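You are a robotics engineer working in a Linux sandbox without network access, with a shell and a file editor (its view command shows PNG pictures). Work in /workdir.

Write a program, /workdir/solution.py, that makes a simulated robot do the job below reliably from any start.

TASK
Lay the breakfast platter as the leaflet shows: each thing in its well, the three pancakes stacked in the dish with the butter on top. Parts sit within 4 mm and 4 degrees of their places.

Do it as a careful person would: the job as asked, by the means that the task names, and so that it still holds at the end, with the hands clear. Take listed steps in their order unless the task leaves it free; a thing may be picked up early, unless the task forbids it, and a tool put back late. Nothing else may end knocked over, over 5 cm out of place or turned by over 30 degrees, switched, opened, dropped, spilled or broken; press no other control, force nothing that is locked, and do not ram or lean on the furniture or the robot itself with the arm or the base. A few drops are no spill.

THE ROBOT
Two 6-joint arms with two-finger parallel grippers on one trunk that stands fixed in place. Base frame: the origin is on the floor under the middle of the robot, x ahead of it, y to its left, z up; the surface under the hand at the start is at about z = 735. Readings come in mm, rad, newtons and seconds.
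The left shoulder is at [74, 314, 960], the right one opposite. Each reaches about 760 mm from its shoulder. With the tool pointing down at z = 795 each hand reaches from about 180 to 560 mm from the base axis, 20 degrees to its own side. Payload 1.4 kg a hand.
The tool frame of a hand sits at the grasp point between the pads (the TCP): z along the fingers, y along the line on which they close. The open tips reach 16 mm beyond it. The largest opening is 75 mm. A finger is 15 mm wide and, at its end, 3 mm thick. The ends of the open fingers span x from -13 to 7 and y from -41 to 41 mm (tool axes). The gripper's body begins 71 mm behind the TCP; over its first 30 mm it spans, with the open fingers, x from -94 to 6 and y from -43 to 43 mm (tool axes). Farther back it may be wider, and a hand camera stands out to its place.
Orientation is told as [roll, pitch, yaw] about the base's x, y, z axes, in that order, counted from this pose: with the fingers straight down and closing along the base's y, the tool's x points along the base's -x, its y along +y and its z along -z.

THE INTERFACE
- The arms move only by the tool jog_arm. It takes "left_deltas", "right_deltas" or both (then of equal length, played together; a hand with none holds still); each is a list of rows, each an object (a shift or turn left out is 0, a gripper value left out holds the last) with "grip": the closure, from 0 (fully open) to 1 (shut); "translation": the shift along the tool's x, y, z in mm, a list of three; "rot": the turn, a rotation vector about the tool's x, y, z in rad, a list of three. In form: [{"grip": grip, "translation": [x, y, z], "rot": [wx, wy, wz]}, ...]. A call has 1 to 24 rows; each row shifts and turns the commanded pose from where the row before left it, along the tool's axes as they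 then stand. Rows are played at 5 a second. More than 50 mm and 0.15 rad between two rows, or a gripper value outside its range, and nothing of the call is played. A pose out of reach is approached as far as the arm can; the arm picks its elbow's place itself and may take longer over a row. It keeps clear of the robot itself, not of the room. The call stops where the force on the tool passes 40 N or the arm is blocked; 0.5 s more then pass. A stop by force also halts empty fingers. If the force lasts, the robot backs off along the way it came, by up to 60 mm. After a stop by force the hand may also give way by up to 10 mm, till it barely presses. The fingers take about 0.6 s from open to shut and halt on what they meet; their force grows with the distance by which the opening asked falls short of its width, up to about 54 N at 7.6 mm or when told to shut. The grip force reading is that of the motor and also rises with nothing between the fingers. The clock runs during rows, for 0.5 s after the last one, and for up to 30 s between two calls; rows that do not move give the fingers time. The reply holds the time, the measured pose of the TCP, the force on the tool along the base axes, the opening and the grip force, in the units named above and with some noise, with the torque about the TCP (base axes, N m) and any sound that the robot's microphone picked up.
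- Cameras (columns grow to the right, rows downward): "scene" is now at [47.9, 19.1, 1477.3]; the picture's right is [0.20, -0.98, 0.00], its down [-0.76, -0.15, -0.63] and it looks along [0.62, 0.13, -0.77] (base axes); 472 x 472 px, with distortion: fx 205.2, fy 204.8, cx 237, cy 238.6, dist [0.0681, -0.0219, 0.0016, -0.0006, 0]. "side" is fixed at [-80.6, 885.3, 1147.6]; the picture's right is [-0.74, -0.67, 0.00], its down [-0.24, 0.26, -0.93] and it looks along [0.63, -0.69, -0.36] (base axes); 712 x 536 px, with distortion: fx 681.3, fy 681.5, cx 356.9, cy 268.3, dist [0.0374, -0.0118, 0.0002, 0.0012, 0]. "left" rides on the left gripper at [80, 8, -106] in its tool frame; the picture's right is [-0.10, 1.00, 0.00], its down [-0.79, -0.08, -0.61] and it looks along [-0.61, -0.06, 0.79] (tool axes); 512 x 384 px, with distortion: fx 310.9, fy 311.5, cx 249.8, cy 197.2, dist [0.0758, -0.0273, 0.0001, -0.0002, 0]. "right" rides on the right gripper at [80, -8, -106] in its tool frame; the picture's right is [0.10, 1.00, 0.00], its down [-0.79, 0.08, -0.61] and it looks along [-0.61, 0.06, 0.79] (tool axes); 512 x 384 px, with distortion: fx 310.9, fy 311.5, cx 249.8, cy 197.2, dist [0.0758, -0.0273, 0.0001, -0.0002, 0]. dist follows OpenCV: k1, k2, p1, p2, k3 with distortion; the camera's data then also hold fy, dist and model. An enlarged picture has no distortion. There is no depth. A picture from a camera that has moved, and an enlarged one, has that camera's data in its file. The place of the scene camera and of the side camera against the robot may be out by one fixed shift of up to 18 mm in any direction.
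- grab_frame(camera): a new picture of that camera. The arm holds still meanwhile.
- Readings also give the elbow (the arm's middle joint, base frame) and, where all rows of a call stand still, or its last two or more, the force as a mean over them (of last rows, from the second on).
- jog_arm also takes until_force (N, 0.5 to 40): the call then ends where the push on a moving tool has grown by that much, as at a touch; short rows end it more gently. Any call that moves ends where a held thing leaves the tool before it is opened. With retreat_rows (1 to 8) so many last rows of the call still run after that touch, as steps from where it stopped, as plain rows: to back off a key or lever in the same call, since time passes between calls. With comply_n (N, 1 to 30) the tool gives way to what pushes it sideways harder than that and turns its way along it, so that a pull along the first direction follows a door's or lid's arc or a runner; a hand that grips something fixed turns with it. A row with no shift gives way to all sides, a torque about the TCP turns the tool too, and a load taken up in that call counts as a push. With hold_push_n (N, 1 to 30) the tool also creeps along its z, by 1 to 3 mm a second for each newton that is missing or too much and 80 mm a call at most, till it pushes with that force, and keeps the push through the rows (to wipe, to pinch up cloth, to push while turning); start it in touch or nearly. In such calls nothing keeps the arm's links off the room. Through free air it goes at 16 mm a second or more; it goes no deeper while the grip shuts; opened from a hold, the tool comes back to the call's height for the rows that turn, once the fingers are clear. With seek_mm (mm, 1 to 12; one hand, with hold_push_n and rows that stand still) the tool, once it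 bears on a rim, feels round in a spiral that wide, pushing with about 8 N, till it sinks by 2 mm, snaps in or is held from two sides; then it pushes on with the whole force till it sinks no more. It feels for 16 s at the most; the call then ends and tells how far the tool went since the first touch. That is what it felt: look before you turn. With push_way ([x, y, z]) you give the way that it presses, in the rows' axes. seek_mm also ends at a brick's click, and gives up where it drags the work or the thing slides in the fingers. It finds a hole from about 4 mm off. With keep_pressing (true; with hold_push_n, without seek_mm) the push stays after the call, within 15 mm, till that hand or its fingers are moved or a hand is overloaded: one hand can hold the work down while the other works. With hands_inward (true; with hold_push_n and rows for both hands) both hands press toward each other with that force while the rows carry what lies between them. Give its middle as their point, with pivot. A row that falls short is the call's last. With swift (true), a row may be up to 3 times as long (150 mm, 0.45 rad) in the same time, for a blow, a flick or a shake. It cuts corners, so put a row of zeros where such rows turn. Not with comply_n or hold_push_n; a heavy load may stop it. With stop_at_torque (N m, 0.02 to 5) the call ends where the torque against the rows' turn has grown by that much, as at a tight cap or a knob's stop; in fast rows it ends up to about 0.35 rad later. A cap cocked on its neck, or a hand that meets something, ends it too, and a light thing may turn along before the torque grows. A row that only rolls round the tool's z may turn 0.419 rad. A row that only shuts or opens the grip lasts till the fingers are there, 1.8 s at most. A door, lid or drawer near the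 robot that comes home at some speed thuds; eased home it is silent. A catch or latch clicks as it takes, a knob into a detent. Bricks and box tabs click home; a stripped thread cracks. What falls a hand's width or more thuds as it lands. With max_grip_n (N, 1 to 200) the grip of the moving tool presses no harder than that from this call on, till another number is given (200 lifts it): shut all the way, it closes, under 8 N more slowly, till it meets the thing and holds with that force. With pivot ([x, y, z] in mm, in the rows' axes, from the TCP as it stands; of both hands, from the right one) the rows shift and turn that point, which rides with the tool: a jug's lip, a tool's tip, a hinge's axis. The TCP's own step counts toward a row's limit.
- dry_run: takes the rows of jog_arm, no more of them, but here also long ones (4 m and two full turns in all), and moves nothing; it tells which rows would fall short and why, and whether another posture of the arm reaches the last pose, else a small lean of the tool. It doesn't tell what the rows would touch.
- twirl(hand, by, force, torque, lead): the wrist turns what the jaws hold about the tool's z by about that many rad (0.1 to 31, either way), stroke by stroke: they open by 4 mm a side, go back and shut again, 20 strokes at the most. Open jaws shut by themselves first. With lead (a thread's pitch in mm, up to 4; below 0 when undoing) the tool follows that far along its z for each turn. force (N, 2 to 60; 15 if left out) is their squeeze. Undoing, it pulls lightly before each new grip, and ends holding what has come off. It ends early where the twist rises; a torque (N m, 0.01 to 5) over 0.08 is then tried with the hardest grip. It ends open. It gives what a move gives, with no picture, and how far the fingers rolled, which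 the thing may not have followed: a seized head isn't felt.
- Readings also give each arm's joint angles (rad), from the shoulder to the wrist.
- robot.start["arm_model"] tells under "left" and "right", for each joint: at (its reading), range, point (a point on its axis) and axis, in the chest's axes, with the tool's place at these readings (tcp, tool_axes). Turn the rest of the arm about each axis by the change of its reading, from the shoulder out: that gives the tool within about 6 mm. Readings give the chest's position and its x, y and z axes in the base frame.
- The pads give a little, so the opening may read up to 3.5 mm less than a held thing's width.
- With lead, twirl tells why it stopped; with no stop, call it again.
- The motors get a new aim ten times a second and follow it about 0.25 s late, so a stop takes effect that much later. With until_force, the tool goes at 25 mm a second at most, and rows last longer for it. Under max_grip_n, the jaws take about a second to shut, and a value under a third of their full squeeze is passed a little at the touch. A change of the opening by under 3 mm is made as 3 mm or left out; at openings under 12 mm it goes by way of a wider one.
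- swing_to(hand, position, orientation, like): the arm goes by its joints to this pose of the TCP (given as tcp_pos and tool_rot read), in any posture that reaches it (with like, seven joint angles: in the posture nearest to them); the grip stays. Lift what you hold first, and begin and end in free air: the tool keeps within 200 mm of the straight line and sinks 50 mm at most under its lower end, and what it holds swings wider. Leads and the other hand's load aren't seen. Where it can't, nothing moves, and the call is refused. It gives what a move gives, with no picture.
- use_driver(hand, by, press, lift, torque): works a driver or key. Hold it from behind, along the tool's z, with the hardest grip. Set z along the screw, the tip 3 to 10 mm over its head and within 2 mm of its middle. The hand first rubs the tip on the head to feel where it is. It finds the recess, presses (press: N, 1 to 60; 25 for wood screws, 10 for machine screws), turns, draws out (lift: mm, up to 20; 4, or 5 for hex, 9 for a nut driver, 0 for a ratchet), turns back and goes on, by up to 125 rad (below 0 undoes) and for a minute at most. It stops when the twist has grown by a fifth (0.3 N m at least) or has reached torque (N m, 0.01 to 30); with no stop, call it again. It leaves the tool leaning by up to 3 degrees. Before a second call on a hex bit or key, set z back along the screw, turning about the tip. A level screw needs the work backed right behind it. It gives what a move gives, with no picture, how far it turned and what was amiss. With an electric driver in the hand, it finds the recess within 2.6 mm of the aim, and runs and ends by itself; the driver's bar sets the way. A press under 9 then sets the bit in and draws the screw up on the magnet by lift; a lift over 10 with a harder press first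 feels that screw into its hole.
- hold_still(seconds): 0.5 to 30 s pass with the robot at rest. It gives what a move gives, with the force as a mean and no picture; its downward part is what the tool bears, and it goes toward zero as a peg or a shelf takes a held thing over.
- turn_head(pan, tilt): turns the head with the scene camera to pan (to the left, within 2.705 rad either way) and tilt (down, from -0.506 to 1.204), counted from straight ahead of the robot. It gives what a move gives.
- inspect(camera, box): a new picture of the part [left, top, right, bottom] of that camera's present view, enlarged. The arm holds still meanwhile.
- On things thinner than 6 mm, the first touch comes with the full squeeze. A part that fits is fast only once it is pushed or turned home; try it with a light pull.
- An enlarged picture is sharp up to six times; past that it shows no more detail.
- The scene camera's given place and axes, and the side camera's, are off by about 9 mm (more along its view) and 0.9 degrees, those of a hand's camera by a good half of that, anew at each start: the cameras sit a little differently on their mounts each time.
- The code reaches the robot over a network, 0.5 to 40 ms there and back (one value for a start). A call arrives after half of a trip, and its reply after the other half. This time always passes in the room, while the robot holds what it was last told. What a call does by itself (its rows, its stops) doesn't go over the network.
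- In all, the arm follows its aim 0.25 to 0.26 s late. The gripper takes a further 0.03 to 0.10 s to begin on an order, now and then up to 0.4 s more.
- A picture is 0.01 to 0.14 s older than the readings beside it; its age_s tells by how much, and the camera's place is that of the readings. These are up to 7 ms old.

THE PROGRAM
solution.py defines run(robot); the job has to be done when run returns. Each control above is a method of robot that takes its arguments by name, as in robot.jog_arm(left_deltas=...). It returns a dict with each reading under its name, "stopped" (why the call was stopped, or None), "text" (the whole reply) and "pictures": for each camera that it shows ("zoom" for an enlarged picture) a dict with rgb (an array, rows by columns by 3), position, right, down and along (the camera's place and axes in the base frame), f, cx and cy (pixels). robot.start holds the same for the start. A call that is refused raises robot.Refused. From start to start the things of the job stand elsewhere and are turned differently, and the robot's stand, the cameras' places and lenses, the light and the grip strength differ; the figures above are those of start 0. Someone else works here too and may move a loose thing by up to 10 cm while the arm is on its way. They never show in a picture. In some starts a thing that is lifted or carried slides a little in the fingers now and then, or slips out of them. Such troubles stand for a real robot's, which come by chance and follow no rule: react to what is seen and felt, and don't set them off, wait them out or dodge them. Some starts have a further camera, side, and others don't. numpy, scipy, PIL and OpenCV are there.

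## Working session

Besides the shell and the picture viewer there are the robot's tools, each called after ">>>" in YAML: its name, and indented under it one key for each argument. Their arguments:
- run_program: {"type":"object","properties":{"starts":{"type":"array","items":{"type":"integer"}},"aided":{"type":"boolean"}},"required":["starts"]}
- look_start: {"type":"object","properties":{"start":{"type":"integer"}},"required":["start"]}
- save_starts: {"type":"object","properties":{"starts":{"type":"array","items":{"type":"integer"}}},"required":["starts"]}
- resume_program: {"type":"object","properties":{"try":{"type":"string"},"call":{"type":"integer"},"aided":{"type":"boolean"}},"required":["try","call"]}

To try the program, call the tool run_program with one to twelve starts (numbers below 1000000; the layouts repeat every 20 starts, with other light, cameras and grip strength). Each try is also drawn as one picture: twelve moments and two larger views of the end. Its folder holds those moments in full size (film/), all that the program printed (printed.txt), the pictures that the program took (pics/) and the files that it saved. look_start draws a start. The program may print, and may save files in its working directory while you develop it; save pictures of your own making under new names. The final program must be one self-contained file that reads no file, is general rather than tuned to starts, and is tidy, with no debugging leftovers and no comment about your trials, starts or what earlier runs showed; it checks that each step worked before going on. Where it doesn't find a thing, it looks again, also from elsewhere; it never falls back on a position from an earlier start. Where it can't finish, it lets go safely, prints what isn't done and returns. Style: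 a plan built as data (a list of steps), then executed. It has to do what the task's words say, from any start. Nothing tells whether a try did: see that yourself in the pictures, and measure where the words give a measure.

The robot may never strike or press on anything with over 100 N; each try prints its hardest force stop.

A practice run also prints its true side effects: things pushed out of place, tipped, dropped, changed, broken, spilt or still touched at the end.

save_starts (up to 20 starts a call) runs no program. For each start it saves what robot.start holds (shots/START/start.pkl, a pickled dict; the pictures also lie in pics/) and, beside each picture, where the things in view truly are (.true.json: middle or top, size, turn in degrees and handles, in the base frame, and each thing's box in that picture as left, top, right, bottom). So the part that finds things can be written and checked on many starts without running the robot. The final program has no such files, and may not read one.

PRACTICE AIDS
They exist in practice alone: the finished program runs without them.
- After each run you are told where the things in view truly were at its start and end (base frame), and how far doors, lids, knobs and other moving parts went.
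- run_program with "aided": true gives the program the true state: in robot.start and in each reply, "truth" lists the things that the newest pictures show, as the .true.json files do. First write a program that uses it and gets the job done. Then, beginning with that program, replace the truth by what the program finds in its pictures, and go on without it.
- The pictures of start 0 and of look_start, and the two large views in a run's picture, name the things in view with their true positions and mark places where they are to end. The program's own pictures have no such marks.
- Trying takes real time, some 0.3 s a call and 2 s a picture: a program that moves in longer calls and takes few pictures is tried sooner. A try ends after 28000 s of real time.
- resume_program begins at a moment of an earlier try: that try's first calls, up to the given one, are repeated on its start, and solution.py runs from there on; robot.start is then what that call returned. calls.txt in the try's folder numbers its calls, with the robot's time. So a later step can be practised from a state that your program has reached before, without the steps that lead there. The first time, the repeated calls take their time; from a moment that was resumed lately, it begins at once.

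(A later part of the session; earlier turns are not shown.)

```bash
cd /workdir && cat dev/src/k_plan.py dev/src/l_job.py
```

```text
# ---------------------------------------------------------------- the plan

@dataclass(eq=False)
class Step:
    """Put a thing of this kind over the middle of a well or slot."""
    kind: str
    well: str
    height: float = 0.          # of its bottom above the well's floor
    sinks: float = WELL_DEPTH   # how far it goes into a close fit
    attitude: np.ndarray = field(default_factory=lambda: np.eye(3))
    thing: Thing = None


PLAN = [
    Step('dish', 'dish'),
    Step('pancake', 'dish', 9.9, sinks=0),
    Step('pancake', 'dish', 33.9, sinks=0),
    Step('pancake', 'dish', 57.9, sinks=0),
    Step('butter', 'dish', 81.9, sinks=0),
    Step('egg cup', 'egg cup'),
    Step('cruet', 'cruet'),
    Step('pot', 'pot'),
    Step('egg', 'egg cup', 26.5, sinks=0),
    Step('lid', 'pot', 34, sinks=6),
    Step('cup', 'cup', attitude=rot_z(-np.pi / 2)),
    Step('napkin', 'napkin', sinks=0, attitude=rot_y(np.pi / 2)),
    Step('spoon', 'spoon'),
    Step('fork', 'fork'),
]


# ---------------------------------------------------------------- doing the job

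HEAD_TILT = 1.05
SEARCH_ORDER = ('dish', 'cup', 'napkin', 'pot', 'lid', 'egg cup', 'pancake', 'butter', 'spoon', 'fork', 'cruet', 'egg')
FOUND = .5


def log(*a): pass


class Job:
    def __init__(self, robot):
        self.robot, self.world, self.head = robot, None, np.eye(4)
        self.arms = {hand: Arm(robot, hand) for hand in SIDES}
        self.models = {hand: arm.model for hand, arm in self.arms.items()}
        self.steps = [replace(step) for step in PLAN]

    # -- getting ready

    def park(self, arm):
        if not arm.parked:
            side = SIDES[arm.hand]
            T = arm.model.base() @ pose(rot_z(.9 * side) @ DOWN, (220, 540 * side, 980))
            if self.world is None:
                arm.follow([crossing(arm.model, arm.tool, T, False)])
            else:
                arm.travel(T, Room(self.world), margin=25)
            arm.parked = True

    def use(self, hand):
        """Hand out an arm, with the other one out of its way."""
        self.park(next(arm for arm in self.arms.values() if arm.hand != hand))
        return self.arms[hand]

    def overview(self):
        """The whole table in one sharp picture from the head."""
        for arm in self.arms.values():
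            self.park(arm)
        lens = self.robot.start['pictures']['scene']
        size = int(.62 * lens['f'])
        corners = [(int(lens['cx'] + i * (size - 4)), int(lens['cy'] + .42 * lens['f'] - j * (size - 4)))
                   for j in (1, 1.6) for i in (-1.5, -.5, .5)]
        view = mosaic([View(self.robot.inspect(camera='scene', box=[u, v, u + size, v + size])['pictures']['zoom'], 'scene')
                       for u, v in corners])
        view.pose, view.slack = self.head @ view.told, 1.5
        return view

    def prepare(self):
        self.robot.turn_head(pan=0., tilt=HEAD_TILT)
        for _ in range(3):
            view = self.overview()
            fit = fit_platter(view, search_platter(view, pose(p=(430, 0, PLATTER_TOP)), 200, 15 * DEG), (6, 4, 3, 2, 1.5, 1, 1))
            if fit.match[0] > .7:
                break
        else:
            raise Trouble('the platter is not to be seen')
        centre = view.on_plane(view.project(fit.pose[:3, 3]), PLATTER_TOP)
        self.world = world = World(pose(rot_z(heading(fit.pose)), centre))
        self.head = world.platter @ inverse(fit.pose)
        view.pose = self.head @ view.told
        world.slab.pose = shifted(world.slab.pose, view.pose[:3, 3] - view.told[:3, 3])
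        world.wood['scene'] = wood_tone(view, world.platter)
        world.find_boards(view)
        world.find_leaflet(view)
        world.things = sorted((Thing(step.kind) for step in self.steps), key=lambda thing: SEARCH_ORDER.index(thing.kind))
        for thing in world.things:
            self.spot(thing, view)
        world.find_clutter(view)
        for hand in SIDES:
            self.calibrate(self.use(hand))
        world.slab.pose = pose(p=SLAB_CENTRE + np.mean([model.values[0, :3] for model in self.models.values()], 0))

    def calibrate(self, arm, count=10):
        """Learn the arm's errors from pictures of the platter, taken in postures as unlike as can be."""
        world, room = self.world, Room(self.world)
        spots = apply(world.platter, np.array([(0., 0, 0), (-40, 90, 0), (-40, -90, 0), (40, 90, 0), (40, -90, 0)]))
        options = [viewpoints(arm.model, room, spot, 265, tilts((0, 1), (18, 6), (36, 10)), 45) for spot in spots]
        T, q, cost = (np.concatenate(column) for column in zip(*options))
        q, novelty, waiting, tones = q * (2, 1.5, 1, 1, 1.5, .7), 2 - cost + T[:, 2, 2] * -.1, [], []
        for _ in range(count + 6):
            chosen = novelty.argmax()
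            novelty = np.minimum(novelty, np.linalg.norm(q - q[chosen], axis=1) - .3 * cost)
            novelty[chosen] = -np.inf
            arm.travel(T[chosen], room, FULL_OPENING, 45)
            waiting.append((arm.look(), arm.q, arm.aim - arm.q))
            for sighting in waiting[::-1]:
                view, joints, drive = sighting
                view.pose = arm.model.tool(joints, drive) @ arm.model.mount()
                view.blockers = []
                fit = fit_platter(view, search_platter(view, world.platter, 60, 9 * DEG), (8, 6, 5, 4, 3, 2, 1.5, 1, .7))
                if fit.match[0] < .75 or fit.sight[0] < .2:
                    break
                waiting.pop()
                tones.append(wood_tone(view, fit.pose))
                log('cal', arm.hand, fit.pose[:3, 3] - world.platter[:3, 3])
                lever = np.eye(6)
                lever[:3, 3:] = np.cross(np.eye(3), view.pose[:3, 3] - fit.pose[:3, 3])
                arm.model.learn(joints, drive, world.platter @ inverse(fit.pose) @ view.pose, lever.T @ fit.information @ lever)
            if len(tones) >= count:
                break
        if len(tones) < 5:
            raise Trouble(f'the {arm.hand} camera does not make out the platter')
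        world.wood[arm.hand] = np.median(tones, 0)

    # -- finding and measuring

    def spot(self, thing, view, near=None):
        """Search a picture for a lost thing."""
        world = self.world
        world.mark_wells(view)
        fit = world.search(thing, view, near)
        if fit is not None and fit.grade > .3:
            fit = world.refine(thing, fit.pose, [view], world.resting(thing))
        log('spot', thing.kind, fit and (fit.pose[:3, 3], fit.grade))
        if fit is not None and fit.grade > FOUND:
            view.slack = 2.
            thing.pose, thing.views = fit.pose, [view]
        return thing.pose is not None

    def lose(self, thing):
        if thing.pose is not None:
            thing.last_seen = thing.pose[:3, 3]
        thing.pose, thing.views, thing.placed = None, [], False

    def find(self, thing):
        """Look for a lost thing from the head, then with the hands' cameras, nearest to where it last was first."""
        world = self.world
        if self.spot(thing, self.overview()):
            return
        x, y = world.platter[:2, 3]
        spots = [np.array([max(x + dx, 200), y + dy, BOARD_TOP]) for dx in (-170, 10, 170) for dy in range(-450, 451, 180)]
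        origin = thing.last_seen if thing.last_seen is not None else np.array([0, y + 400 * (1 if thing.kind in LEFT_KINDS else -1), 0])
        for spot in sorted(spots, key=lambda spot: np.linalg.norm((spot - origin)[:2])):
            view = self.look_at(spot, 300)
            if view is not None and self.spot(thing, view):
                return
        raise Trouble(f'the {thing.kind} is nowhere to be seen')

    def look_at(self, point, distance, unlike=(), thing=None):
        """A hand's picture of a point: from straight above, or from a direction unlike those of some earlier pictures."""
        room, best = Room(self.world), (np.inf,)
        for hand, arm in self.arms.items():
            T, _, cost = viewpoints(arm.model, room, point, distance, tilts((0, 1), (15, 6), (30, 10), (45, 12), (58, 14)))
            eyes = (T @ arm.model.mount())[:, :3, 3]
            way = unit(eyes - point)
            cost = cost + arm.parked * .6 + (3 * np.max([np.abs(way @ unit(view.pose[:3, 3] - point)) for view in unlike], 0) ** 2
                                             if unlike else 3 * (1 - way[:, 2]))
            sightline = point + way[:, None] * np.arange(36, 150, 4)[:, None] + 8 * UP
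            cost += 3 * (Room(self.world, thing).gap(sightline, 14) < 0)
            if len(cost) and cost.min() < best[0]:
                best = (cost.min(), hand, T[cost.argmin()])
        if np.isfinite(best[0]):
            arm = self.use(best[1])
            arm.travel(best[2], room, FULL_OPENING)
            view = arm.look()
            self.anchor(arm, view)
            return view

    def anchor(self, arm, view):
        """Where a hand's picture shows the platter, let that correct the hand's pose, or the platter's if it has moved."""
        world = self.world
        hiding = view.blockers + [thing.triangles() for thing in world.others() if world.on_platter(thing.pose, 60)]
        if view.sees(apply(world.platter, PLATTER_EDGES[0]), hiding).sum() < 60:
            return
        start = world.platter
        fit = fit_platter(view, start, (5, 4, 3, 2, 1.5, 1, .7), hiding, lambda T: pull_toward(T, start, 2.5, .25 * DEG))
        if fit.match[0] < .55:
            start = search_platter(view, world.platter, 110, 21 * DEG)
            other = fit_platter(view, start, (5, 4, 3, 2, 1.5, 1, .7), hiding, lambda T: pull_toward(T, start, 3, .6 * DEG))
            if other.match[0] < .7:
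                log('no anchor', fit.match, other.match)
                return
            fit = other
        change = twist_between(world.platter, fit.pose, fit.pose[:3, 3])
        log('anchor', change[:3], change[3:] / DEG, fit.match[0], fit.sight[0])
        if np.linalg.norm(change[:2]) > 4 or abs(change[5]) > 1.2 * DEG:
            world.move_platter(fit.pose)
        correction = world.platter @ inverse(fit.pose)
        arm.offset, view.pose = correction @ arm.offset, correction @ view.pose
        view.blockers = [apply(correction, triangles) for triangles in view.blockers]
        if arm.load is not None:
            arm.load.pose = arm.tool @ arm.held

    def measure(self, thing, view):
        """Bring a thing's pose up to date with a hand's picture of it."""
        world = self.world
        world.mark_wells(view)
        prior = world.resting(thing)
        fit = world.fit(thing, thing.pose, [view], (6, 4, 3, 2, 1.5, 1), prior)
        if fit.grade < LIKELY:
            other = world.search(thing, view, thing.pose[:3, 3])
            fit = other if other is not None and other.merit > fit.merit else fit
        if fit.grade < .4:
            self.lose(thing)
            raise Trouble(f'the {thing.kind} is not where it was')
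        views = thing.views[-2:] + [view]
        joint = world.refine(thing, fit.pose, views, prior)
        if len(views) > 1 and (joint.match[-1] < fit.match[0] - .15 or min(joint.match) < .4):
            views = [view]
            joint = world.refine(thing, fit.pose, views, prior)
        log('measure', thing, joint)
        view.slack = 1.5
        thing.pose, thing.views = joint.pose, views

    def study(self, thing):
        """One picture does not tell which way an egg points: take more, from other sides."""
        for _ in range(3):
            if sum(view.camera != 'scene' for view in thing.views) >= 2:
                break
            view = self.look_at(thing.pose[:3, 3], 190, thing.views, thing)
            if view is None:
                break
            self.measure(thing, view)

    def measure_held(self, arm, view):
        """Measure how the load sits in the fingers."""
        world, thing, tool, expected = self.world, arm.load, arm.tool, arm.load.pose
        pads = apply(tool, np.array([0, 0, 8.]))
        world.mark_wells(view)

        def fit_from(start):
            def prior(T):
                weights = np.diag(1 / np.array([2.5, 1, 2, 1.2 * DEG, 4 * DEG, 1.2 * DEG])) @ np.kron(np.eye(2), tool[:3, :3].T)
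                lever = np.eye(6)
                lever[:3, 3:] = np.cross(np.eye(3), T[:3, 3] - pads)
                return weights @ lever, weights @ twist_between(T, start, pads)
            return world.fit(thing, start, [view], (4, 3, 2, 1.5, 1, 1), prior)
        fit = fit_from(expected)
        if fit.grade < LIKELY:
            slips = [np.r_[tool[:3, :3] @ (x, 0, z), tool[:3, 1] * a * DEG] for x in (-5, 0, 5) for z in (0, 6) for a in (-24, -12, 0, 12, 24)]
            other = max((fit_from(twisted(expected, slip, pads)) for slip in slips), key=lambda fit: fit.merit)
            fit = other if other.merit > fit.merit + .1 else fit
        change = twist_between(expected, fit.pose, pads)
        log('held', thing, fit, change[:3] @ tool[:3, :3], change[3:] @ tool[:3, :3] / DEG)
        if fit.grade > .3:
            thing.pose, arm.held = fit.pose, inverse(tool) @ fit.pose

    # -- moving things

    def below(self, step):
        """The step whose thing this step's thing rests on, if any."""
        earlier = [other for other in self.steps[:self.steps.index(step)] if other.well == step.well]
        return earlier[-1] if earlier else None

    def place_of(self, step):
        x, y = {**ROUND_WELLS, **SLOTS}[step.well][:2]
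        z = step.height - WELL_DEPTH - (SHAPES[step.kind].vertices @ step.attitude[2]).min()
        return self.world.platter @ pose(step.attitude, (x, y, z))

    def goal(self, step):
        """Where to aim: what goes into or onto another thing follows that thing's small offset."""
        T, below = self.place_of(step), self.below(step)
        if below is not None:
            share = .5 if step.well == 'dish' else 1.
            T = shifted(T, share * (below.thing.pose - self.place_of(below))[:3, 3] * (1, 1, 0))
        return T

    def error(self, step):
        """How far a step's thing is from its place: a shift in mm and a turn in degrees."""
        T, place = step.thing.pose, self.place_of(step)
        if step.kind in ('napkin', 'pancake'):
            angle = np.arccos(min(abs(T[:3, 2] @ place[:3, 2]), 1))
        else:
            angle = angle_between(T, place @ symmetries(step.kind, 360)).min()
        return (T - place)[:3, 3], angle / DEG

    def in_place(self, step):
        shift, angle = self.error(step)
        return np.linalg.norm(shift) < 3.2 and angle < 3.2

    def hover(self, arm, T, room, least, opening):
        """A pose above T at which the hand is clear of everything."""
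        for height in range(least, 200, 10):
            above = within_reach(arm.model, shifted(T, height * UP))
            if room.hand_gap(arm.hand, posture(arm.model, above)[0], above, opening, 6) > 10:
                break
        return above

    def pick(self, thing, goal):
        """Look at a thing from close by, take it, and return the move that this begins."""
        world, ready = self.world, None
        for looks in range(5):
            if thing.kind == 'egg':
                self.study(thing)
            move = plan_move(world, self.models, thing, goal, ready)
            arm, T = self.use(move.hand), thing.pose @ move.grasp
            if ready and ready[0] == move.hand and angle_between(arm.tool, T) < .3 and np.linalg.norm((T - arm.tool)[:2, 3]) < 30:
                break
            room = Room(world)
            arm.travel(self.hover(arm, T, room, 55, FULL_OPENING), room, FULL_OPENING)
            view, ready = arm.look(), (move.hand, arm.tool)
            if world.on_platter(thing.pose):
                self.anchor(arm, view)
            self.measure(thing, view)
        else:
            raise Trouble(f'no steady view of the {thing.kind}')
        room, q = Room(world, thing), posture(arm.model, T)[0]
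        opening = next((move.width + spare for spare, margin in ((22, 6), (18, 3), (13, 2), (9, 2))
                        if room.hand_gap(arm.hand, q, T, move.width + spare, margin) > .8), move.width + 7)
        thing.failures.append((arm.hand, T))
        height = (self.hover(arm, T, Room(world), 20, opening) - T)[2, 3]
        miss = arm.approach(T, height, 2.5, closure(opening))
        arm.shut(GRASPS[thing.kind].force)
        log('pick', thing.kind, move.hand, move.cost, move.final, 'tilt', np.arccos(-T[2, 2]) / DEG, 'miss', miss, 'opening', arm.opening, arm.reply[arm.hand + '_finger_force'])
        if not move.width - 5.5 < arm.opening < move.width + 6:
            raise Trouble(f'the fingers did not close on the {thing.kind} as expected')
        thing.failures.pop()
        off = inverse(arm.tool) @ T
        arm.load, arm.held = thing, pose(rot_y(turn_of(off)[1]), off[:3, 3] * (1, 0, 1)) @ move.held
        thing.views, thing.placed = [], False
        arm.rise(25)
        return move

    def release_pose(self, arm, target, width, room):
        """The tool's pose that brings the load to the target, turned as suits the arm best."""
        T = target @ symmetries(arm.load.kind, 72) @ inverse(arm.held)
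        cost = strain(arm.model, T, width, room) + arm.looked * np.minimum(3 * angle_between(arm.tool, T), 1.5)
        if not np.isfinite(cost).any():
            raise Trouble(f'the {arm.load.kind} cannot be put down as it is held')
        return T[cost.argmin()]

    def put(self, move, step):
        arm, world = self.arms[move.hand], self.world
        thing, arm.looked = arm.load, False
        for _ in range(3):
            room = Room(world, thing)
            T = self.release_pose(arm, self.goal(step) if move.final else move.target, move.width, room)
            if arm.looked and angle_between(arm.tool, T) < .2 and np.linalg.norm((T - arm.tool)[:2, 3]) < 20:
                break
            arm.travel(shifted(T, 30 * UP), room)
            view, arm.looked = arm.look(), True
            self.anchor(arm, view)
            self.measure_held(arm, view)
        if move.final and step.sinks:
            self.seat(arm, T, step.sinks)
        else:
            miss = arm.approach(shifted(T, 5 * UP), 22, 1.2)
            arm.sink(4.5)
            log('put', miss, (arm.tool - T)[:3, 3])
        thing.pose = arm.tool @ arm.held
        q = posture(arm.model, T)[0]
        spare = next((spare for spare in (16, 12, 8) if room.hand_gap(arm.hand, q, T, move.width + spare, 3) > .8), 5)
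        arm.open(move.width + spare)
        log('opened', (arm.tool - T)[:3, 3])
        arm.rise((self.hover(arm, T, Room(world), 55, FULL_OPENING) - T)[2, 3])
        if not arm.in_step:
            arm.get_in_step()
        arm.open(FULL_OPENING)
        view = arm.look()
        self.anchor(arm, view)
        self.measure(thing, view)
        if thing.kind == 'egg':
            self.study(thing)

    def seat(self, arm, T, depth):
        """Lower the load into a close fit, feeling for it if it lands on the rim."""
        miss = arm.approach(shifted(T, (depth + 3) * UP), 20, .7)
        arm.sink(depth + 5)
        log('seat', miss, (arm.tool - T)[:3, 3])
        if (arm.tool - T)[2, 3] > 1.5:
            arm.jog([{}, {}], hold_push_n=6, seek_mm=4, push_way=(-arm.command[2, :3]).tolist())
            arm.in_step = False
            log('seek', (arm.tool - T)[:3, 3], arm.reply['text'][:300])

    def carry_out(self, step):
        if step.thing is None:
            free = [thing for thing in self.world.things if thing.kind == step.kind and all(thing is not other.thing for other in self.steps)]
            step.thing = min(free, key=lambda thing: np.inf if thing.pose is None else np.linalg.norm((thing.pose - self.place_of(step))[:3, 3]))
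        thing = step.thing
        for _ in range(6):
            try:
                if thing.pose is None:
                    self.find(thing)
                if self.in_place(step):
                    return True
                self.put(self.pick(thing, self.goal(step)), step)
                log('error', step.kind, *self.error(step))
            except Trouble as trouble:
                print(f'{step.kind}: {trouble}')
                self.recover()
        return False

    def recover(self):
        for arm in self.arms.values():
            if not arm.parked:
                if arm.load is not None:
                    self.lose(arm.load)
                arm.open(min(arm.opening + 14, FULL_OPENING))
                arm.rise(60)
                if not arm.in_step:
                    arm.get_in_step()


LEFT_KINDS = ('dish', 'pancake', 'butter', 'egg cup', 'egg')


def symmetries(kind, steps):
    """Turns about a thing's own axis that make no difference to the job."""
    count = len(GRASPS[kind].poses)
    return np.array([pose(rot_z(a)) for a in around(steps if count > 4 else count)])


def run(robot):
    job = Job(robot)
    job.prepare()
    for step in job.steps:
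        job.carry_out(step)
    for arm in job.arms.values():
        job.park(arm)
```

```bash
cd /workdir && cat dev/src/b_shapes.py dev/src/c_parts.py dev/src/d_vision.py dev/src/e_platter.py
```

```text
# ---------------------------------------------------------------- shapes of the things

def lathe(profile, sides=40):
    """Rings and their colours for a turned part; profile rows are (radius, z, colour up to the next row)."""
    a = around(sides)
    return ([np.c_[r * np.cos(a), r * np.sin(a), z + 0 * a] for r, z, _ in profile], [row[2] for row in profile])


def bar(x0, x1, width, z0, z1, colour, bevel=0., y=0.):
    """Rings for a bar along x with rounded edges."""
    a = np.repeat(around(4), 3) + np.tile([0, np.pi / 4, np.pi / 2], 4)
    corner = np.sign(np.repeat(np.c_[np.cos(around(4) + .8), np.sin(around(4) + .8)], 3, 0))
    half, bevel = np.array([width, z1 - z0]) / 2, max(bevel, .05)

    def ring(x, radius, scale=1):
        return np.c_[x + 0 * a, (corner * (half - bevel) + radius * np.c_[np.cos(a), np.sin(a)]) * scale + (y, (z0 + z1) / 2)]
    rings = [ring(x0, 0, 0), ring(x0, .01), ring(x0 + .3 * bevel, .7 * bevel), ring(x0 + bevel, bevel),
             ring(x1 - bevel, bevel), ring(x1 - .3 * bevel, .7 * bevel), ring(x1, .01), ring(x1, 0, 0)]
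    return rings, [colour] * 8


def ellipsoid(centre, radii, colour):
    rings, colours = lathe([(np.sin(a), -np.cos(a), colour) for a in np.linspace(0, np.pi, 9)], 20)
    return [ring * radii + centre for ring in rings], colours


def tube(path, radius, colour):
    """Rings for a round rod along a path of (x, z) points."""
    path = np.insert(np.array(path, float), 1, 0, axis=1)
    normals = np.cross((0, 1, 0), unit(np.gradient(path, axis=0)))
    a = around(8)[:, None]
    return [p + radius * (np.cos(a) * n + np.sin(a) * (0, 1, 0)) for p, n in zip(path, normals)], [colour] * len(path)


class Shape:
    """A coloured triangle mesh with its origin half way up, and the edges that show in a picture."""

    def __init__(self, *parts, creases=()):
        vertices, faces, colours = [], [], []
        for rings, ring_colours in parts:
            n, first = len(rings[0]), len(vertices)
            vertices += list(np.vstack(rings))
            for i, colour in enumerate(ring_colours[:-1]):
                for j in range(n):
                    a, b = first + i * n + j, first + i * n + (j + 1) % n
                    faces += [(a, b, b + n), (a, b + n, a + n)]
                    colours += [colour] * 2
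        V = np.array(vertices)
        self.height = np.ptp(V[:, 2])
        self.vertices = V = V - UP * (V[:, 2].min() + self.height / 2)
        self.radius = np.linalg.norm(V, axis=1).max()
        faces = np.array(faces)
        normals = np.cross(V[faces[:, 1]] - V[faces[:, 0]], V[faces[:, 2]] - V[faces[:, 0]])
        area = np.linalg.norm(normals, axis=1) / 2
        real = area > 1e-7
        self.faces, self.normals, self.colours, area = faces[real], unit(normals[real]), np.array(colours)[real], area[real]
        sides = {}
        for f, face in enumerate(self.faces.tolist()):
            for k in range(3):
                sides.setdefault(tuple(sorted((face[k], face[k - 1]))), []).append(f)
        table = np.array([edge + tuple(pair) for edge, pair in sides.items() if len(pair) == 2])
        self.edges, self.beside = table[:, :2], table[:, 2:]
        ring_of = self.edges // len(parts[0][0][0])
        self.creased = (ring_of[:, 0] == ring_of[:, 1]) & np.isin(ring_of[:, 0], creases)
        count = int(min(area.sum(), 40000))
        picked = np.searchsorted(np.cumsum(area), (np.arange(count) + .5) * area.sum() / count)
        rng = np.random.default_rng(0)
        self.point_face = picked = rng.permutation(picked)
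        self.points = np.einsum('nk,nkd->nd', rng.dirichlet((1, 1, 1), count), V[self.faces[picked]])


PROFILES = {
    'dish': [(0, 0, 'blue'), (54, 0, 'blue'), (54, 4.2, 'blue'), (64, 7.8, 'blue'), (66.1, 26, 'blue'), (64.8, 27, 'blue'), (62.5, 26, 'blue'), (60.6, 9.9, 'blue'), (0, 9.9, '')],
    'pancake': [(0, 0, 'crust'), (25.1, 0, 'crumb'), (27.6, 2.8, 'crumb'), (28.2, 7, 'crumb'), (28, 17, 'crumb'), (26.9, 21.5, 'crumb'), (25.6, 24, 'crust'), (0, 24, '')],
    'egg cup': [(0, 0, 'white'), (20, 0, 'white'), (20, 4.4, 'white'), (10.6, 10, 'white'), (10, 15.6, 'white'), (17.1, 25, 'white'), (21.1, 36.8, 'white'), (20, 38, 'white'), (17.8, 38, 'white'), (14, 26.5, 'white'), (0, 22, '')],
    'egg': [(21 * np.sin(a) * (1 + .21 * np.cos(a) - .03 * np.cos(a) ** 3), 27.1 * (1 - np.cos(a)), 'shell') for a in np.linspace(0, np.pi, 19)],
    'cup': [(0, 0, 'blue'), (23.8, 0, 'blue'), (24, 4, 'blue'), (27.8, 9.9, 'blue'), (29.5, 57.8, 'blue'), (28.4, 58.8, 'blue'), (26.9, 57.8, 'blue'), (25, 9, 'blue'), (0, 9, '')],
    'cruet': [(0, 0, 'amber'), (20, 0, 'amber'), (20.9, 1, 'amber'), (20.8, 43.7, 'amber'), (17.9, 53, 'amber'), (13.7, 57.7, 'amber'), (8.7, 62.1, 'amber'), (8.8, 75.8, 'amber'), (9.9, 78, 'amber'), (7.1, 78, 'cork'), (8.6, 90, 'cork'), (0, 90, '')],
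    'pot': [(0, 0, 'white'), (22, 0, 'white'), (23, 1.4, 'white'), (22.9, 39.9, 'white'), (19.4, 39.7, 'white'), (19.5, 29.8, 'jam'), (0, 29.8, '')],
    'lid': [(0, 0, 'white'), (17.7, 0, 'white'), (18, 6, 'white'), (24, 6, 'white'), (24.1, 8.8, 'white'), (5.4, 13.5, 'red'), (6.9, 19.6, 'red'), (7.4, 24.3, 'red'), (4.2, 27, 'red'), (0, 27, '')],
    'napkin': [(0, 0, 'red'), (15.3, 0, 'red'), (15.3, 55.4, 'band'), (16.3, 55.7, 'band'), (16.3, 74.3, 'band'), (15.3, 74.6, 'red'), (15.3, 130, 'red'), (0, 130, '')],
    'ring': [(0, 0, 'green'), (15, 0, 'green'), (18, 14, 'green'), (15.5, 14, 'green'), (13, 3, 'green'), (0, 3, '')],
}
CREASES = {'dish': (6, 7), 'pancake': (1, 6), 'egg cup': (8, 9), 'cup': (6,), 'pot': (4, 5), 'napkin': (3, 4), 'cruet': (9,), 'ring': (3,)}
EXTRA = {'cup': [tube([(29, 48.7), (38, 48.8), (44.1, 46.1), (45.9, 39.1), (45, 29.2), (41.7, 23.9), (35.9, 22), (28, 19.9)], 2.9, 'blue')]}
def make(name, profile=None):
    return Shape(lathe(profile or PROFILES[name]), *EXTRA.get(name, ()), creases=CREASES.get(name, ()))
SHAPES = {name: make(name) for name in PROFILES}
SHAPES['bare cup'] = Shape(lathe(PROFILES['cup']), creases=CREASES['cup'])
SHAPES['butter'] = Shape(bar(-11.1, 11.1, 22.2, 0, 15.2, 'butter', 1.5))
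HANDLE = bar(-75.5, 8, 19.2, 0, 15.8, 'handle', 3.3), bar(8, 32, 4.9, 6.4, 9.4, 'steel')
SHAPES['fork'] = Shape(*HANDLE, bar(32, 44.2, 19, 6.4, 9.4, 'steel'), *[bar(44.2, 76, 2, 6.4, 9.4, 'steel', y=y) for y in (-8.2, -2.7, 2.7, 8.2)])
SHAPES['spoon'] = Shape(*HANDLE, ellipsoid((53.1, 0, 9), (23.1, 14.1, 4.8), 'steel'))

# Lightness, pinkness and yellowness against those of the platter's wood, and how much each varies.
COLOURS = {
    'wood': ((-.05, 0, -.01), (.3, .035, .08)), 'green': ((.19, -.16, -.35), (.35, .035, .05)),
    'amber': ((-.45, .01, .26), (.3, .08, .2)), 'band': ((.2, .01, -.35), (.25, .04, .05)),
    'blue': ((-.25, -.04, -.7), (.6, .06, .12)), 'butter': ((.28, -.15, -.09), (.3, .045, .1)),
    'cork': ((.14, -.045, -.1), (.3, .035, .07)), 'crumb': ((.1, -.08, -.13), (.28, .05, .1)),
    'crust': ((-.09, .07, .155), (.2, .05, .09)), 'handle': ((-.47, .09, -.22), (.25, .04, .07)),
    'jam': ((-.85, .6, -.11), (.35, .22, .13)), 'red': ((-.39, .45, -.07), (.25, .12, .1)),
    'shell': ((0, .015, .015), (.28, .03, .08)), 'steel': ((.2, .02, -.455), (.45, .035, .07)),
    'white': ((.28, .02, -.45), (.3, .035, .06)),
}


def tilts(*rings):
    """Rotations that lean the z axis; each ring is (degrees, number of directions)."""
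    return [turn(deg * DEG * np.array([np.cos(a), np.sin(a), 0])) for deg, n in rings for a in around(n)]


def spun(rotations, n, period=2 * np.pi):
    return [rot_z(a) @ R for a in np.arange(n) * period / n for R in rotations]


STANDING, TOPPLED = tilts((0, 1), (20, 6)), tilts((45, 8), (70, 12), (95, 14), (120, 10), (155, 6), (180, 1))
FLAT = [np.eye(3)]
ROLLED = [rot_x(a) for a in around(4)[1:]]
# Turns about a thing's own axes that change its outline little, and the faces that it can rest on.
LOOKALIKES = {'egg': tilts((40, 6), (80, 8), (130, 6), (180, 1)), 'butter': tilts((18, 6))}
BOXES = ('butter', 'fork', 'spoon')
# For each kind: the colour that it is sought by, its likely attitudes, and the less likely ones.
LOOKS = {
    'dish': ('blue', STANDING, tilts((180, 1), (40, 8))),
    'cup': ('blue', spun(FLAT, 18), spun([R @ rot_z(a) for R in (rot_x(.35), rot_x(np.pi / 2)) for a in around(6)], 10)),
    'napkin': ('red', spun([rot_y(np.pi / 2)], 24, np.pi), spun([rot_y(1.35)], 36) + FLAT),
    'pot': ('jam', STANDING, TOPPLED),
    'lid': ('red', STANDING, TOPPLED),
    'egg cup': ('white', STANDING, TOPPLED),
    'pancake': ('crust', STANDING, tilts((45, 8), (90, 12))),
    'butter': ('butter', spun(FLAT, 6, np.pi / 2), [T @ R for T in tilts((25, 6)) for R in spun(FLAT, 4, np.pi / 2)] + spun([rot_x(np.pi / 2)], 8, np.pi)),
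    'spoon': ('handle', spun(FLAT, 48), spun(ROLLED[:1], 48)),
    'fork': ('handle', spun(FLAT, 48), spun(ROLLED[:1], 48)),
    'cruet': ('amber', STANDING + tilts((90, 24)), tilts((45, 10), (75, 18))),
    'egg': ('shell', tilts((0, 1), (45, 5), (95, 8)), tilts((135, 5), (180, 1))),
}


# ---------------------------------------------------------------- pictures and outline fitting

TONE_AXES = np.array([[.3, .55, .15], [.7, -1.3, .6], [.5, .5, -1]], np.float32).T     # lightness, pinkness, yellowness
CONTRAST = np.array([1, 2, 1.8], np.float32)                                           # their weights in an edge


def sample(image, uv):
    flat = uv.astype(np.float32).reshape(len(uv), -1, 2)
    values = cv2.remap(image, flat[..., 0], flat[..., 1], cv2.INTER_LINEAR, borderMode=cv2.BORDER_REPLICATE)
    return values.reshape(uv.shape[:-1] + image.shape[2:])


class View:
    """A picture with its lens. `told` is the camera's pose as read, `pose` the best estimate of it."""

    def __init__(self, picture, camera):
        self.camera, self.rgb = camera, picture['rgb']
        self.focal = np.array([picture['f'], picture.get('fy', picture['f'])], float)
        self.centre = np.array([picture['cx'], picture['cy']], float)
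        self.lens = np.array(picture['dist'], float) if picture.get('dist') is not None else None
        self.size = np.array(self.rgb.shape[1::-1])
        u, _, vt = np.linalg.svd(np.stack([picture['right'], picture['down'], picture['along']], 1))
        self.told = self.pose = pose(u @ vt, picture['position'])
        self.slack = 1.         # how far the whole view may be off
        self.blockers = []      # triangles that hide what lies behind them
        self.taken = None       # pixels whose edges belong to something else
        log = np.log(cv2.GaussianBlur(self.rgb.astype(np.float32), (0, 0), .7) + 10)
        self.tone = log @ TONE_AXES

    def project(self, points):
        d = (points - self.pose[:3, 3]) @ self.pose[:3, :3]
        x = np.clip(d[..., :2] / np.maximum(d[..., 2:], 1e-3), -3, 3)
        if self.lens is not None:
            k1, k2, p1, p2 = self.lens[:4]
            a, b = x[..., 0], x[..., 1]
            r2 = np.minimum(a * a + b * b, 2.5)
            g = 1 + k1 * r2 + k2 * r2 * r2
            x = np.stack([a * g + 2 * p1 * a * b + p2 * (r2 + 2 * a * a), b * g + p1 * (r2 + 2 * b * b) + 2 * p2 * a * b], -1)
        return x * self.focal + self.centre

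    def rays(self, uv):
        x = (np.asarray(uv, float) - self.centre) / self.focal
        if self.lens is not None:
            x = cv2.undistortPoints(x.reshape(-1, 1, 2), np.eye(3), self.lens).reshape(x.shape)
        return np.concatenate([x, np.ones(x.shape[:-1] + (1,))], -1) @ self.pose[:3, :3].T

    def on_plane(self, uv, z):
        d = self.rays(uv)
        return self.pose[:3, 3] + d * (z - self.pose[2, 3]) / np.minimum(d[..., 2:], -1e-3)

    def mm_per_pixel(self, points):
        return np.maximum((points - self.pose[:3, 3]) @ self.pose[:3, 2], 20) / self.focal[0]

    def contains(self, uv, margin=3):
        return ((uv > margin) & (uv < self.size - 1 - margin)).all(-1)

    def sees(self, points, triangles=(), skin=1.):
        """Which points lie in the picture with no triangle in front of them."""
        eye = self.pose[:3, 3]
        seen = self.contains(self.project(points))
        d = (points - eye).astype(np.float32)
        reach = 1 - skin / np.linalg.norm(d, axis=1, keepdims=True)
        for corners in triangles:
            a, b, c = (corners - eye).astype(np.float32).transpose(1, 0, 2)
            ab, bc, ca = np.cross(a, b), np.cross(b, c), np.cross(c, a)
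            volume = (a * bc).sum(1)
            front, todo = volume < 0, np.flatnonzero(seen)
            u, v, w = d[todo] @ ab[front].T, d[todo] @ bc[front].T, d[todo] @ ca[front].T
            seen[todo] = ~((u <= 0) & (v <= 0) & (w <= 0) & ((u + v + w) * reach[todo] < volume[front])).any(1)
        return seen


def outline(shape, T, view, hiding=(), count=160):
    """Points on the shape's visible edges, their directions, and the share of all that is in sight."""
    eye = apply(inverse(T), view.pose[:3, 3])
    facing = (((eye - shape.vertices[shape.faces[:, 0]]) * shape.normals).sum(1) > 0)[shape.beside]
    chosen = np.flatnonzero((facing[:, 0] != facing[:, 1]) | (shape.creased & facing[:, 0]))
    a, b = shape.vertices[shape.edges[chosen]].transpose(1, 0, 2)
    length = np.linalg.norm(np.cross(b - a, unit(a - eye)), axis=1)
    run = np.cumsum(length)
    at = (np.arange(count) + .5) * run[-1] / count
    k = np.searchsorted(run, at)
    t = (run[k] - at) / length[k]
    points, along = apply(T, b[k] + t[:, None] * (a - b)[k]), unit((b - a)[k]) @ T[:3, :3].T
    inward = unit(np.cross(along, points - view.pose[:3, 3])) * np.where(facing[chosen[k], 0], 1, -1)[:, None]
    own = [apply(T, shape.vertices)[shape.faces]]
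    seen = view.sees(points + .1 * inward, own, 2.5) | view.sees(points - .1 * inward, own, 2.5)
    in_picture = view.contains(view.project(points))
    whole = seen.sum() + .8 * (~in_picture).sum()
    seen[seen] = view.sees(points[seen], hiding)
    return points[seen], along[seen], seen.sum() / max(whole, 1)


def find_edges(view, points, along, reach, darker=None):
    """Search across each model edge for the picture's edge, within about `reach` mm.

    Returns the direction of the search, how far the edge lies that way, and its clearness from 0 to 1.
    With `darker`, only an edge counts that is darker toward that side.
    """
    across = unit(np.cross(along, points - view.pose[:3, 3]))
    if darker is not None:
        across *= -np.sign((across * darker).sum(1, keepdims=True))
    uv = view.project(points)
    step = view.project(points + .1 * across) - uv
    scale = np.linalg.norm(step, axis=1) / .1 + 1e-6
    tangent = unit(view.project(points + .1 * along) - uv)
    span = np.maximum(reach * scale, 1.5)
    pitch = np.maximum(span / 12, .5)
    s = np.arange(-16, 17) * pitch[:, None]
    line = uv[:, None] + s[..., None] * unit(step)[:, None]
    profile = sum(sample(view.tone, line + k * tangent[:, None]) for k in (-1.5, 0, 1.5)) / 3
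    change, s = profile[:, 2:] - profile[:, :-2], s[:, 1:-1]
    strength = change[..., 0] if darker is not None else np.linalg.norm(change * CONTRAST, axis=-1)
    peak = np.pad((strength[:, 1:-1] >= strength[:, :-2]) & (strength[:, 1:-1] > strength[:, 2:]), ((0, 0), (1, 1)))
    merit = peak * np.sqrt(np.maximum(strength, 0)) * np.exp(-.5 * (s / span[:, None]) ** 2)
    i, k = np.arange(len(uv)), np.clip(merit.argmax(1), 1, s.shape[1] - 2)
    a, b, c = strength[i, k - 1], strength[i, k], strength[i, k + 1]
    offset = s[i, k] + pitch * np.clip(.5 * (a - c) / np.minimum(a - 2 * b + c, -1e-6), -1, 1)
    uv = uv + offset[:, None] * unit(step)
    clear = np.clip((b - .012) / .04, 0, 1) * (merit.max(1) > 0) * view.contains(uv)
    if view.taken is not None and darker is None:
        clear *= sample(view.taken, uv) == 0
    return across, offset / scale, clear


@dataclass
class Fit:
    pose: np.ndarray
    information: np.ndarray     # inverse covariance of a twist about the pose's origin
    match: list                 # for each view, the share of the edges in sight that were found
    sight: list                 # for each view, the share of the edges that are in sight
    closeness: float            # 1 if every edge lies exactly on the picture's
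    grade: float = 0.           # of a thing: outline and colours together, 0 to 1
    merit: float = 0.           # the same, with credit for closeness


def fit_edges(T, views, edges_of, reaches, prior=None):
    """Move T until the model's edges lie on those of the pictures.

    edges_of(T, view) gives (points, directions, share in sight, darker side);
    prior(T) gives weighted rows (A, b) of further equations A x = b for the twist x.
    """
    shifts = np.zeros((len(views), 3))
    for reach in reaches:
        about, terms, sight = T[:3, 3], [], []
        for view, shift in zip(views, shifts):
            points, along, share, darker = edges_of(shifted(T, shift), view)
            sight.append(share)
            if len(points) < 6:
                terms.append((np.zeros((1, 6)), np.zeros(1), np.zeros(1), np.ones(1)))
                continue
            across, offset, clear = find_edges(view, points, along, reach, darker)
            J = np.c_[across, np.cross(points - shift - about, across)]
            terms.append((J, offset + across @ shift, clear, view.mm_per_pixel(points)))
        A, b = prior(T) if prior else (np.zeros((0, 6)), np.zeros(0))
        x = np.zeros(6)
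        for softness in (1, .5, .3, .3):
            H, g, parts = A.T @ A + np.diag([.003] * 3 + [4.] * 3), A.T @ b, []
            for view, shift, (J, offset, clear, pixel) in zip(views, shifts, terms):
                miss = (offset - J @ x - J[:, :3] @ shift) / (softness * reach + .3 * pixel)
                weighted = J.T * (clear / (1 + miss ** 2) ** 2 / (.3 + .1 * reach + pixel) ** 2)
                Hv, gv = weighted @ J, weighted @ offset
                K = np.linalg.inv(Hv[:3, :3] + np.eye(3) / view.slack ** 2 * (len(views) > 1 or prior is not None or 1e6))
                H, g = H + Hv - Hv[:, :3] @ K @ Hv[:3], g + gv - Hv[:, :3] @ K @ gv[:3]
                parts.append((K, Hv, gv))
            x = np.linalg.solve(H, g)
            shifts = np.array([K @ (gv[:3] - Hv[:3] @ x) for K, Hv, gv in parts])
        T = twisted(T, x, about)
    misses = [(np.abs(offset - J @ x - J[:, :3] @ shift) / (.45 + .7 * pixel), clear)
              for shift, (J, offset, clear, pixel) in zip(shifts, terms)]
    closeness = np.mean([np.mean(clear / (1 + 16 * miss ** 2)) for miss, clear in misses])
    return Fit(T, H, [np.mean(clear * (miss < 1)) for miss, clear in misses], sight, closeness)


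def pull_toward(T, goal, mm, rad):
    """Equations that keep T near a goal."""
    weights = np.repeat([1 / mm, 1 / rad], 3)
    return np.diag(weights), weights * twist_between(T, goal, T[:3, 3])


# ---------------------------------------------------------------- the platter

TABLE, BOARD_TOP, PLATTER_TOP, WELL_DEPTH = 735., 743., 750., 5.
PLATTER_HALF, BOARD_HALF = np.array([115., 180.]), np.array([165., 120.])
ROUND_WELLS = {'dish': (-40, 0, 56), 'pot': (74, 40, 24), 'cruet': (74, -42, 22),
               'egg cup': (62, -135, 21), 'cup': (-62, -140, 25)}                                  # x, y, radius
SLOTS = {'napkin': (-20, 146, 67, 14), 'fork': (-28, 93, 78, 11.5), 'spoon': (-28, -88, 78, 11.5)}  # x, y, half sizes


def rectangle_edges(x, y, a, b, corner, step=7):
    """Points along a rectangle's sides, and the outward normals there."""
    u, v = (np.linspace(corner - half, half - corner, max(3, int(2 * (half - corner) / step))) for half in (a, b))
    rows = [(x + t, y + s * b, 0, s) for t in u for s in (-1, 1)] + [(x + s * a, y + t, s, 0) for t in v for s in (-1, 1)]
    return np.array(rows, float)


def platter_edges():
    """The edges of the platter's top, and the direction of the darker side of each."""
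    rows = [rectangle_edges(0, 0, *PLATTER_HALF, 22, 10)]
    rows += [rectangle_edges(*slot, 4) * (1, 1, -1, -1) for slot in SLOTS.values()]
    for x, y, r in ROUND_WELLS.values():
        a = around(int(r * 1.2))
        rows.append(np.c_[x + r * np.cos(a), y + r * np.sin(a), -np.cos(a), -np.sin(a)])
    rows = np.vstack(rows)
    return np.insert(rows[:, :2], 2, 0, axis=1), np.insert(rows[:, 2:], 2, 0, axis=1)


PLATTER_EDGES = platter_edges()


def wooden(tone):
    return (tone[..., 1] > -.14) & (tone[..., 2] > .24)


def plan_view(view, image, z, centre, half, step):
    """The picture laid out on a level plane: rows along x, columns along y. Also tells which cells it covers."""
    x, y = (c + np.arange(-h, h + 1e-6, step) for c, h in zip(centre, half))
    points = np.stack(np.broadcast_arrays(x[:, None], y, z), -1)
    uv = view.project(points)
    return sample(image, uv), view.contains(uv), points


def search_platter(view, guess, spread, twist):
    """The level pose, within `spread` mm and `twist` rad of the guess, at which the platter's edges show best."""
    step, size = 2., 230
    tone, covered, _ = plan_view(view, view.tone, guess[2, 3], guess[:2, 3], (size + spread,) * 2, step)
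    usable = cv2.erode((wooden(tone) & covered).astype(np.uint8), np.ones((3, 3)))
    slope = np.stack(np.gradient(tone[..., 0]), -1) * usable[..., None]
    steep = np.linalg.norm(slope, axis=-1, keepdims=True)
    slope = cv2.GaussianBlur(slope * np.clip((steep - .015) / .04, 0, 1) / (steep + 1e-6), (0, 0), 1.3)
    best = (-np.inf,)
    for yaw in heading(guess) + np.arange(-twist, twist + 1e-6, 1.5 * DEG):
        points, darker = (p @ rot_z(yaw).T for p in PLATTER_EDGES)
        cells = np.round((points[:, :2] + size) / step).astype(int)
        template = np.zeros((int(2 * size / step) + 1,) * 2 + (2,), np.float32)
        template[cells[:, 0], cells[:, 1]] = -darker[:, :2]
        _, score, _, (j, i) = cv2.minMaxLoc(cv2.matchTemplate(slope.astype(np.float32), template, cv2.TM_CCORR))
        if score > best[0]:
            best = (score, pose(rot_z(yaw), guess[:3, 3] + (i * step - spread, j * step - spread, 0)))
    return best[1]


def fit_platter(view, T, reaches, hiding=(), prior=None):
    def edges_of(T, view):
        points, darker = apply(T, PLATTER_EDGES[0]), PLATTER_EDGES[1] @ T[:3, :3].T
        seen = view.sees(points, hiding)
        for side in (-2.5, 2.5):
            seen &= wooden(sample(view.tone, view.project(points + side * darker)))
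        return points[seen], np.cross(darker[seen], T[:3, 2]), seen.mean(), darker[seen]
    return fit_edges(T, [view], edges_of, reaches, prior)


def mosaic(tiles):
    """One large view from enlarged pictures that were all taken from the same place."""
    first = tiles[0]
    R = aligning(first.told[:3, 2], unit(sum(tile.rays(tile.size / 2) for tile in tiles))) @ first.told[:3, :3]
    corners = np.vstack([tile.rays(np.array([(0, 0), (1, 0), (0, 1), (1, 1)]) * tile.size) for tile in tiles]) @ R
    focal = min(tile.focal[0] for tile in tiles)
    corners = corners[:, :2] / corners[:, 2:] * focal
    low, size = corners.min(0), np.ptp(corners, axis=0).astype(int)
    grid = np.dstack(np.meshgrid(np.arange(size[0]) + low[0], np.arange(size[1]) + low[1], [focal]))
    points = (first.told[:3, 3] + grid @ R.T).astype(np.float32)
    total, weight = np.zeros(grid.shape, np.float32), np.full(grid.shape[:2] + (1,), 1e-6, np.float32)
    for tile in tiles:
        uv = tile.project(points)
        inside = np.clip(np.minimum(uv, tile.size - 1 - uv).min(-1, keepdims=True), 0, 20)
        total, weight = total + inside * sample(tile.rgb, uv), weight + inside
    return View(dict(rgb=total / weight, f=focal, cx=-low[0], cy=-low[1], position=first.told[:3, 3],
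                     right=R[:, 0], down=R[:, 1], along=R[:, 2]), first.camera)
```

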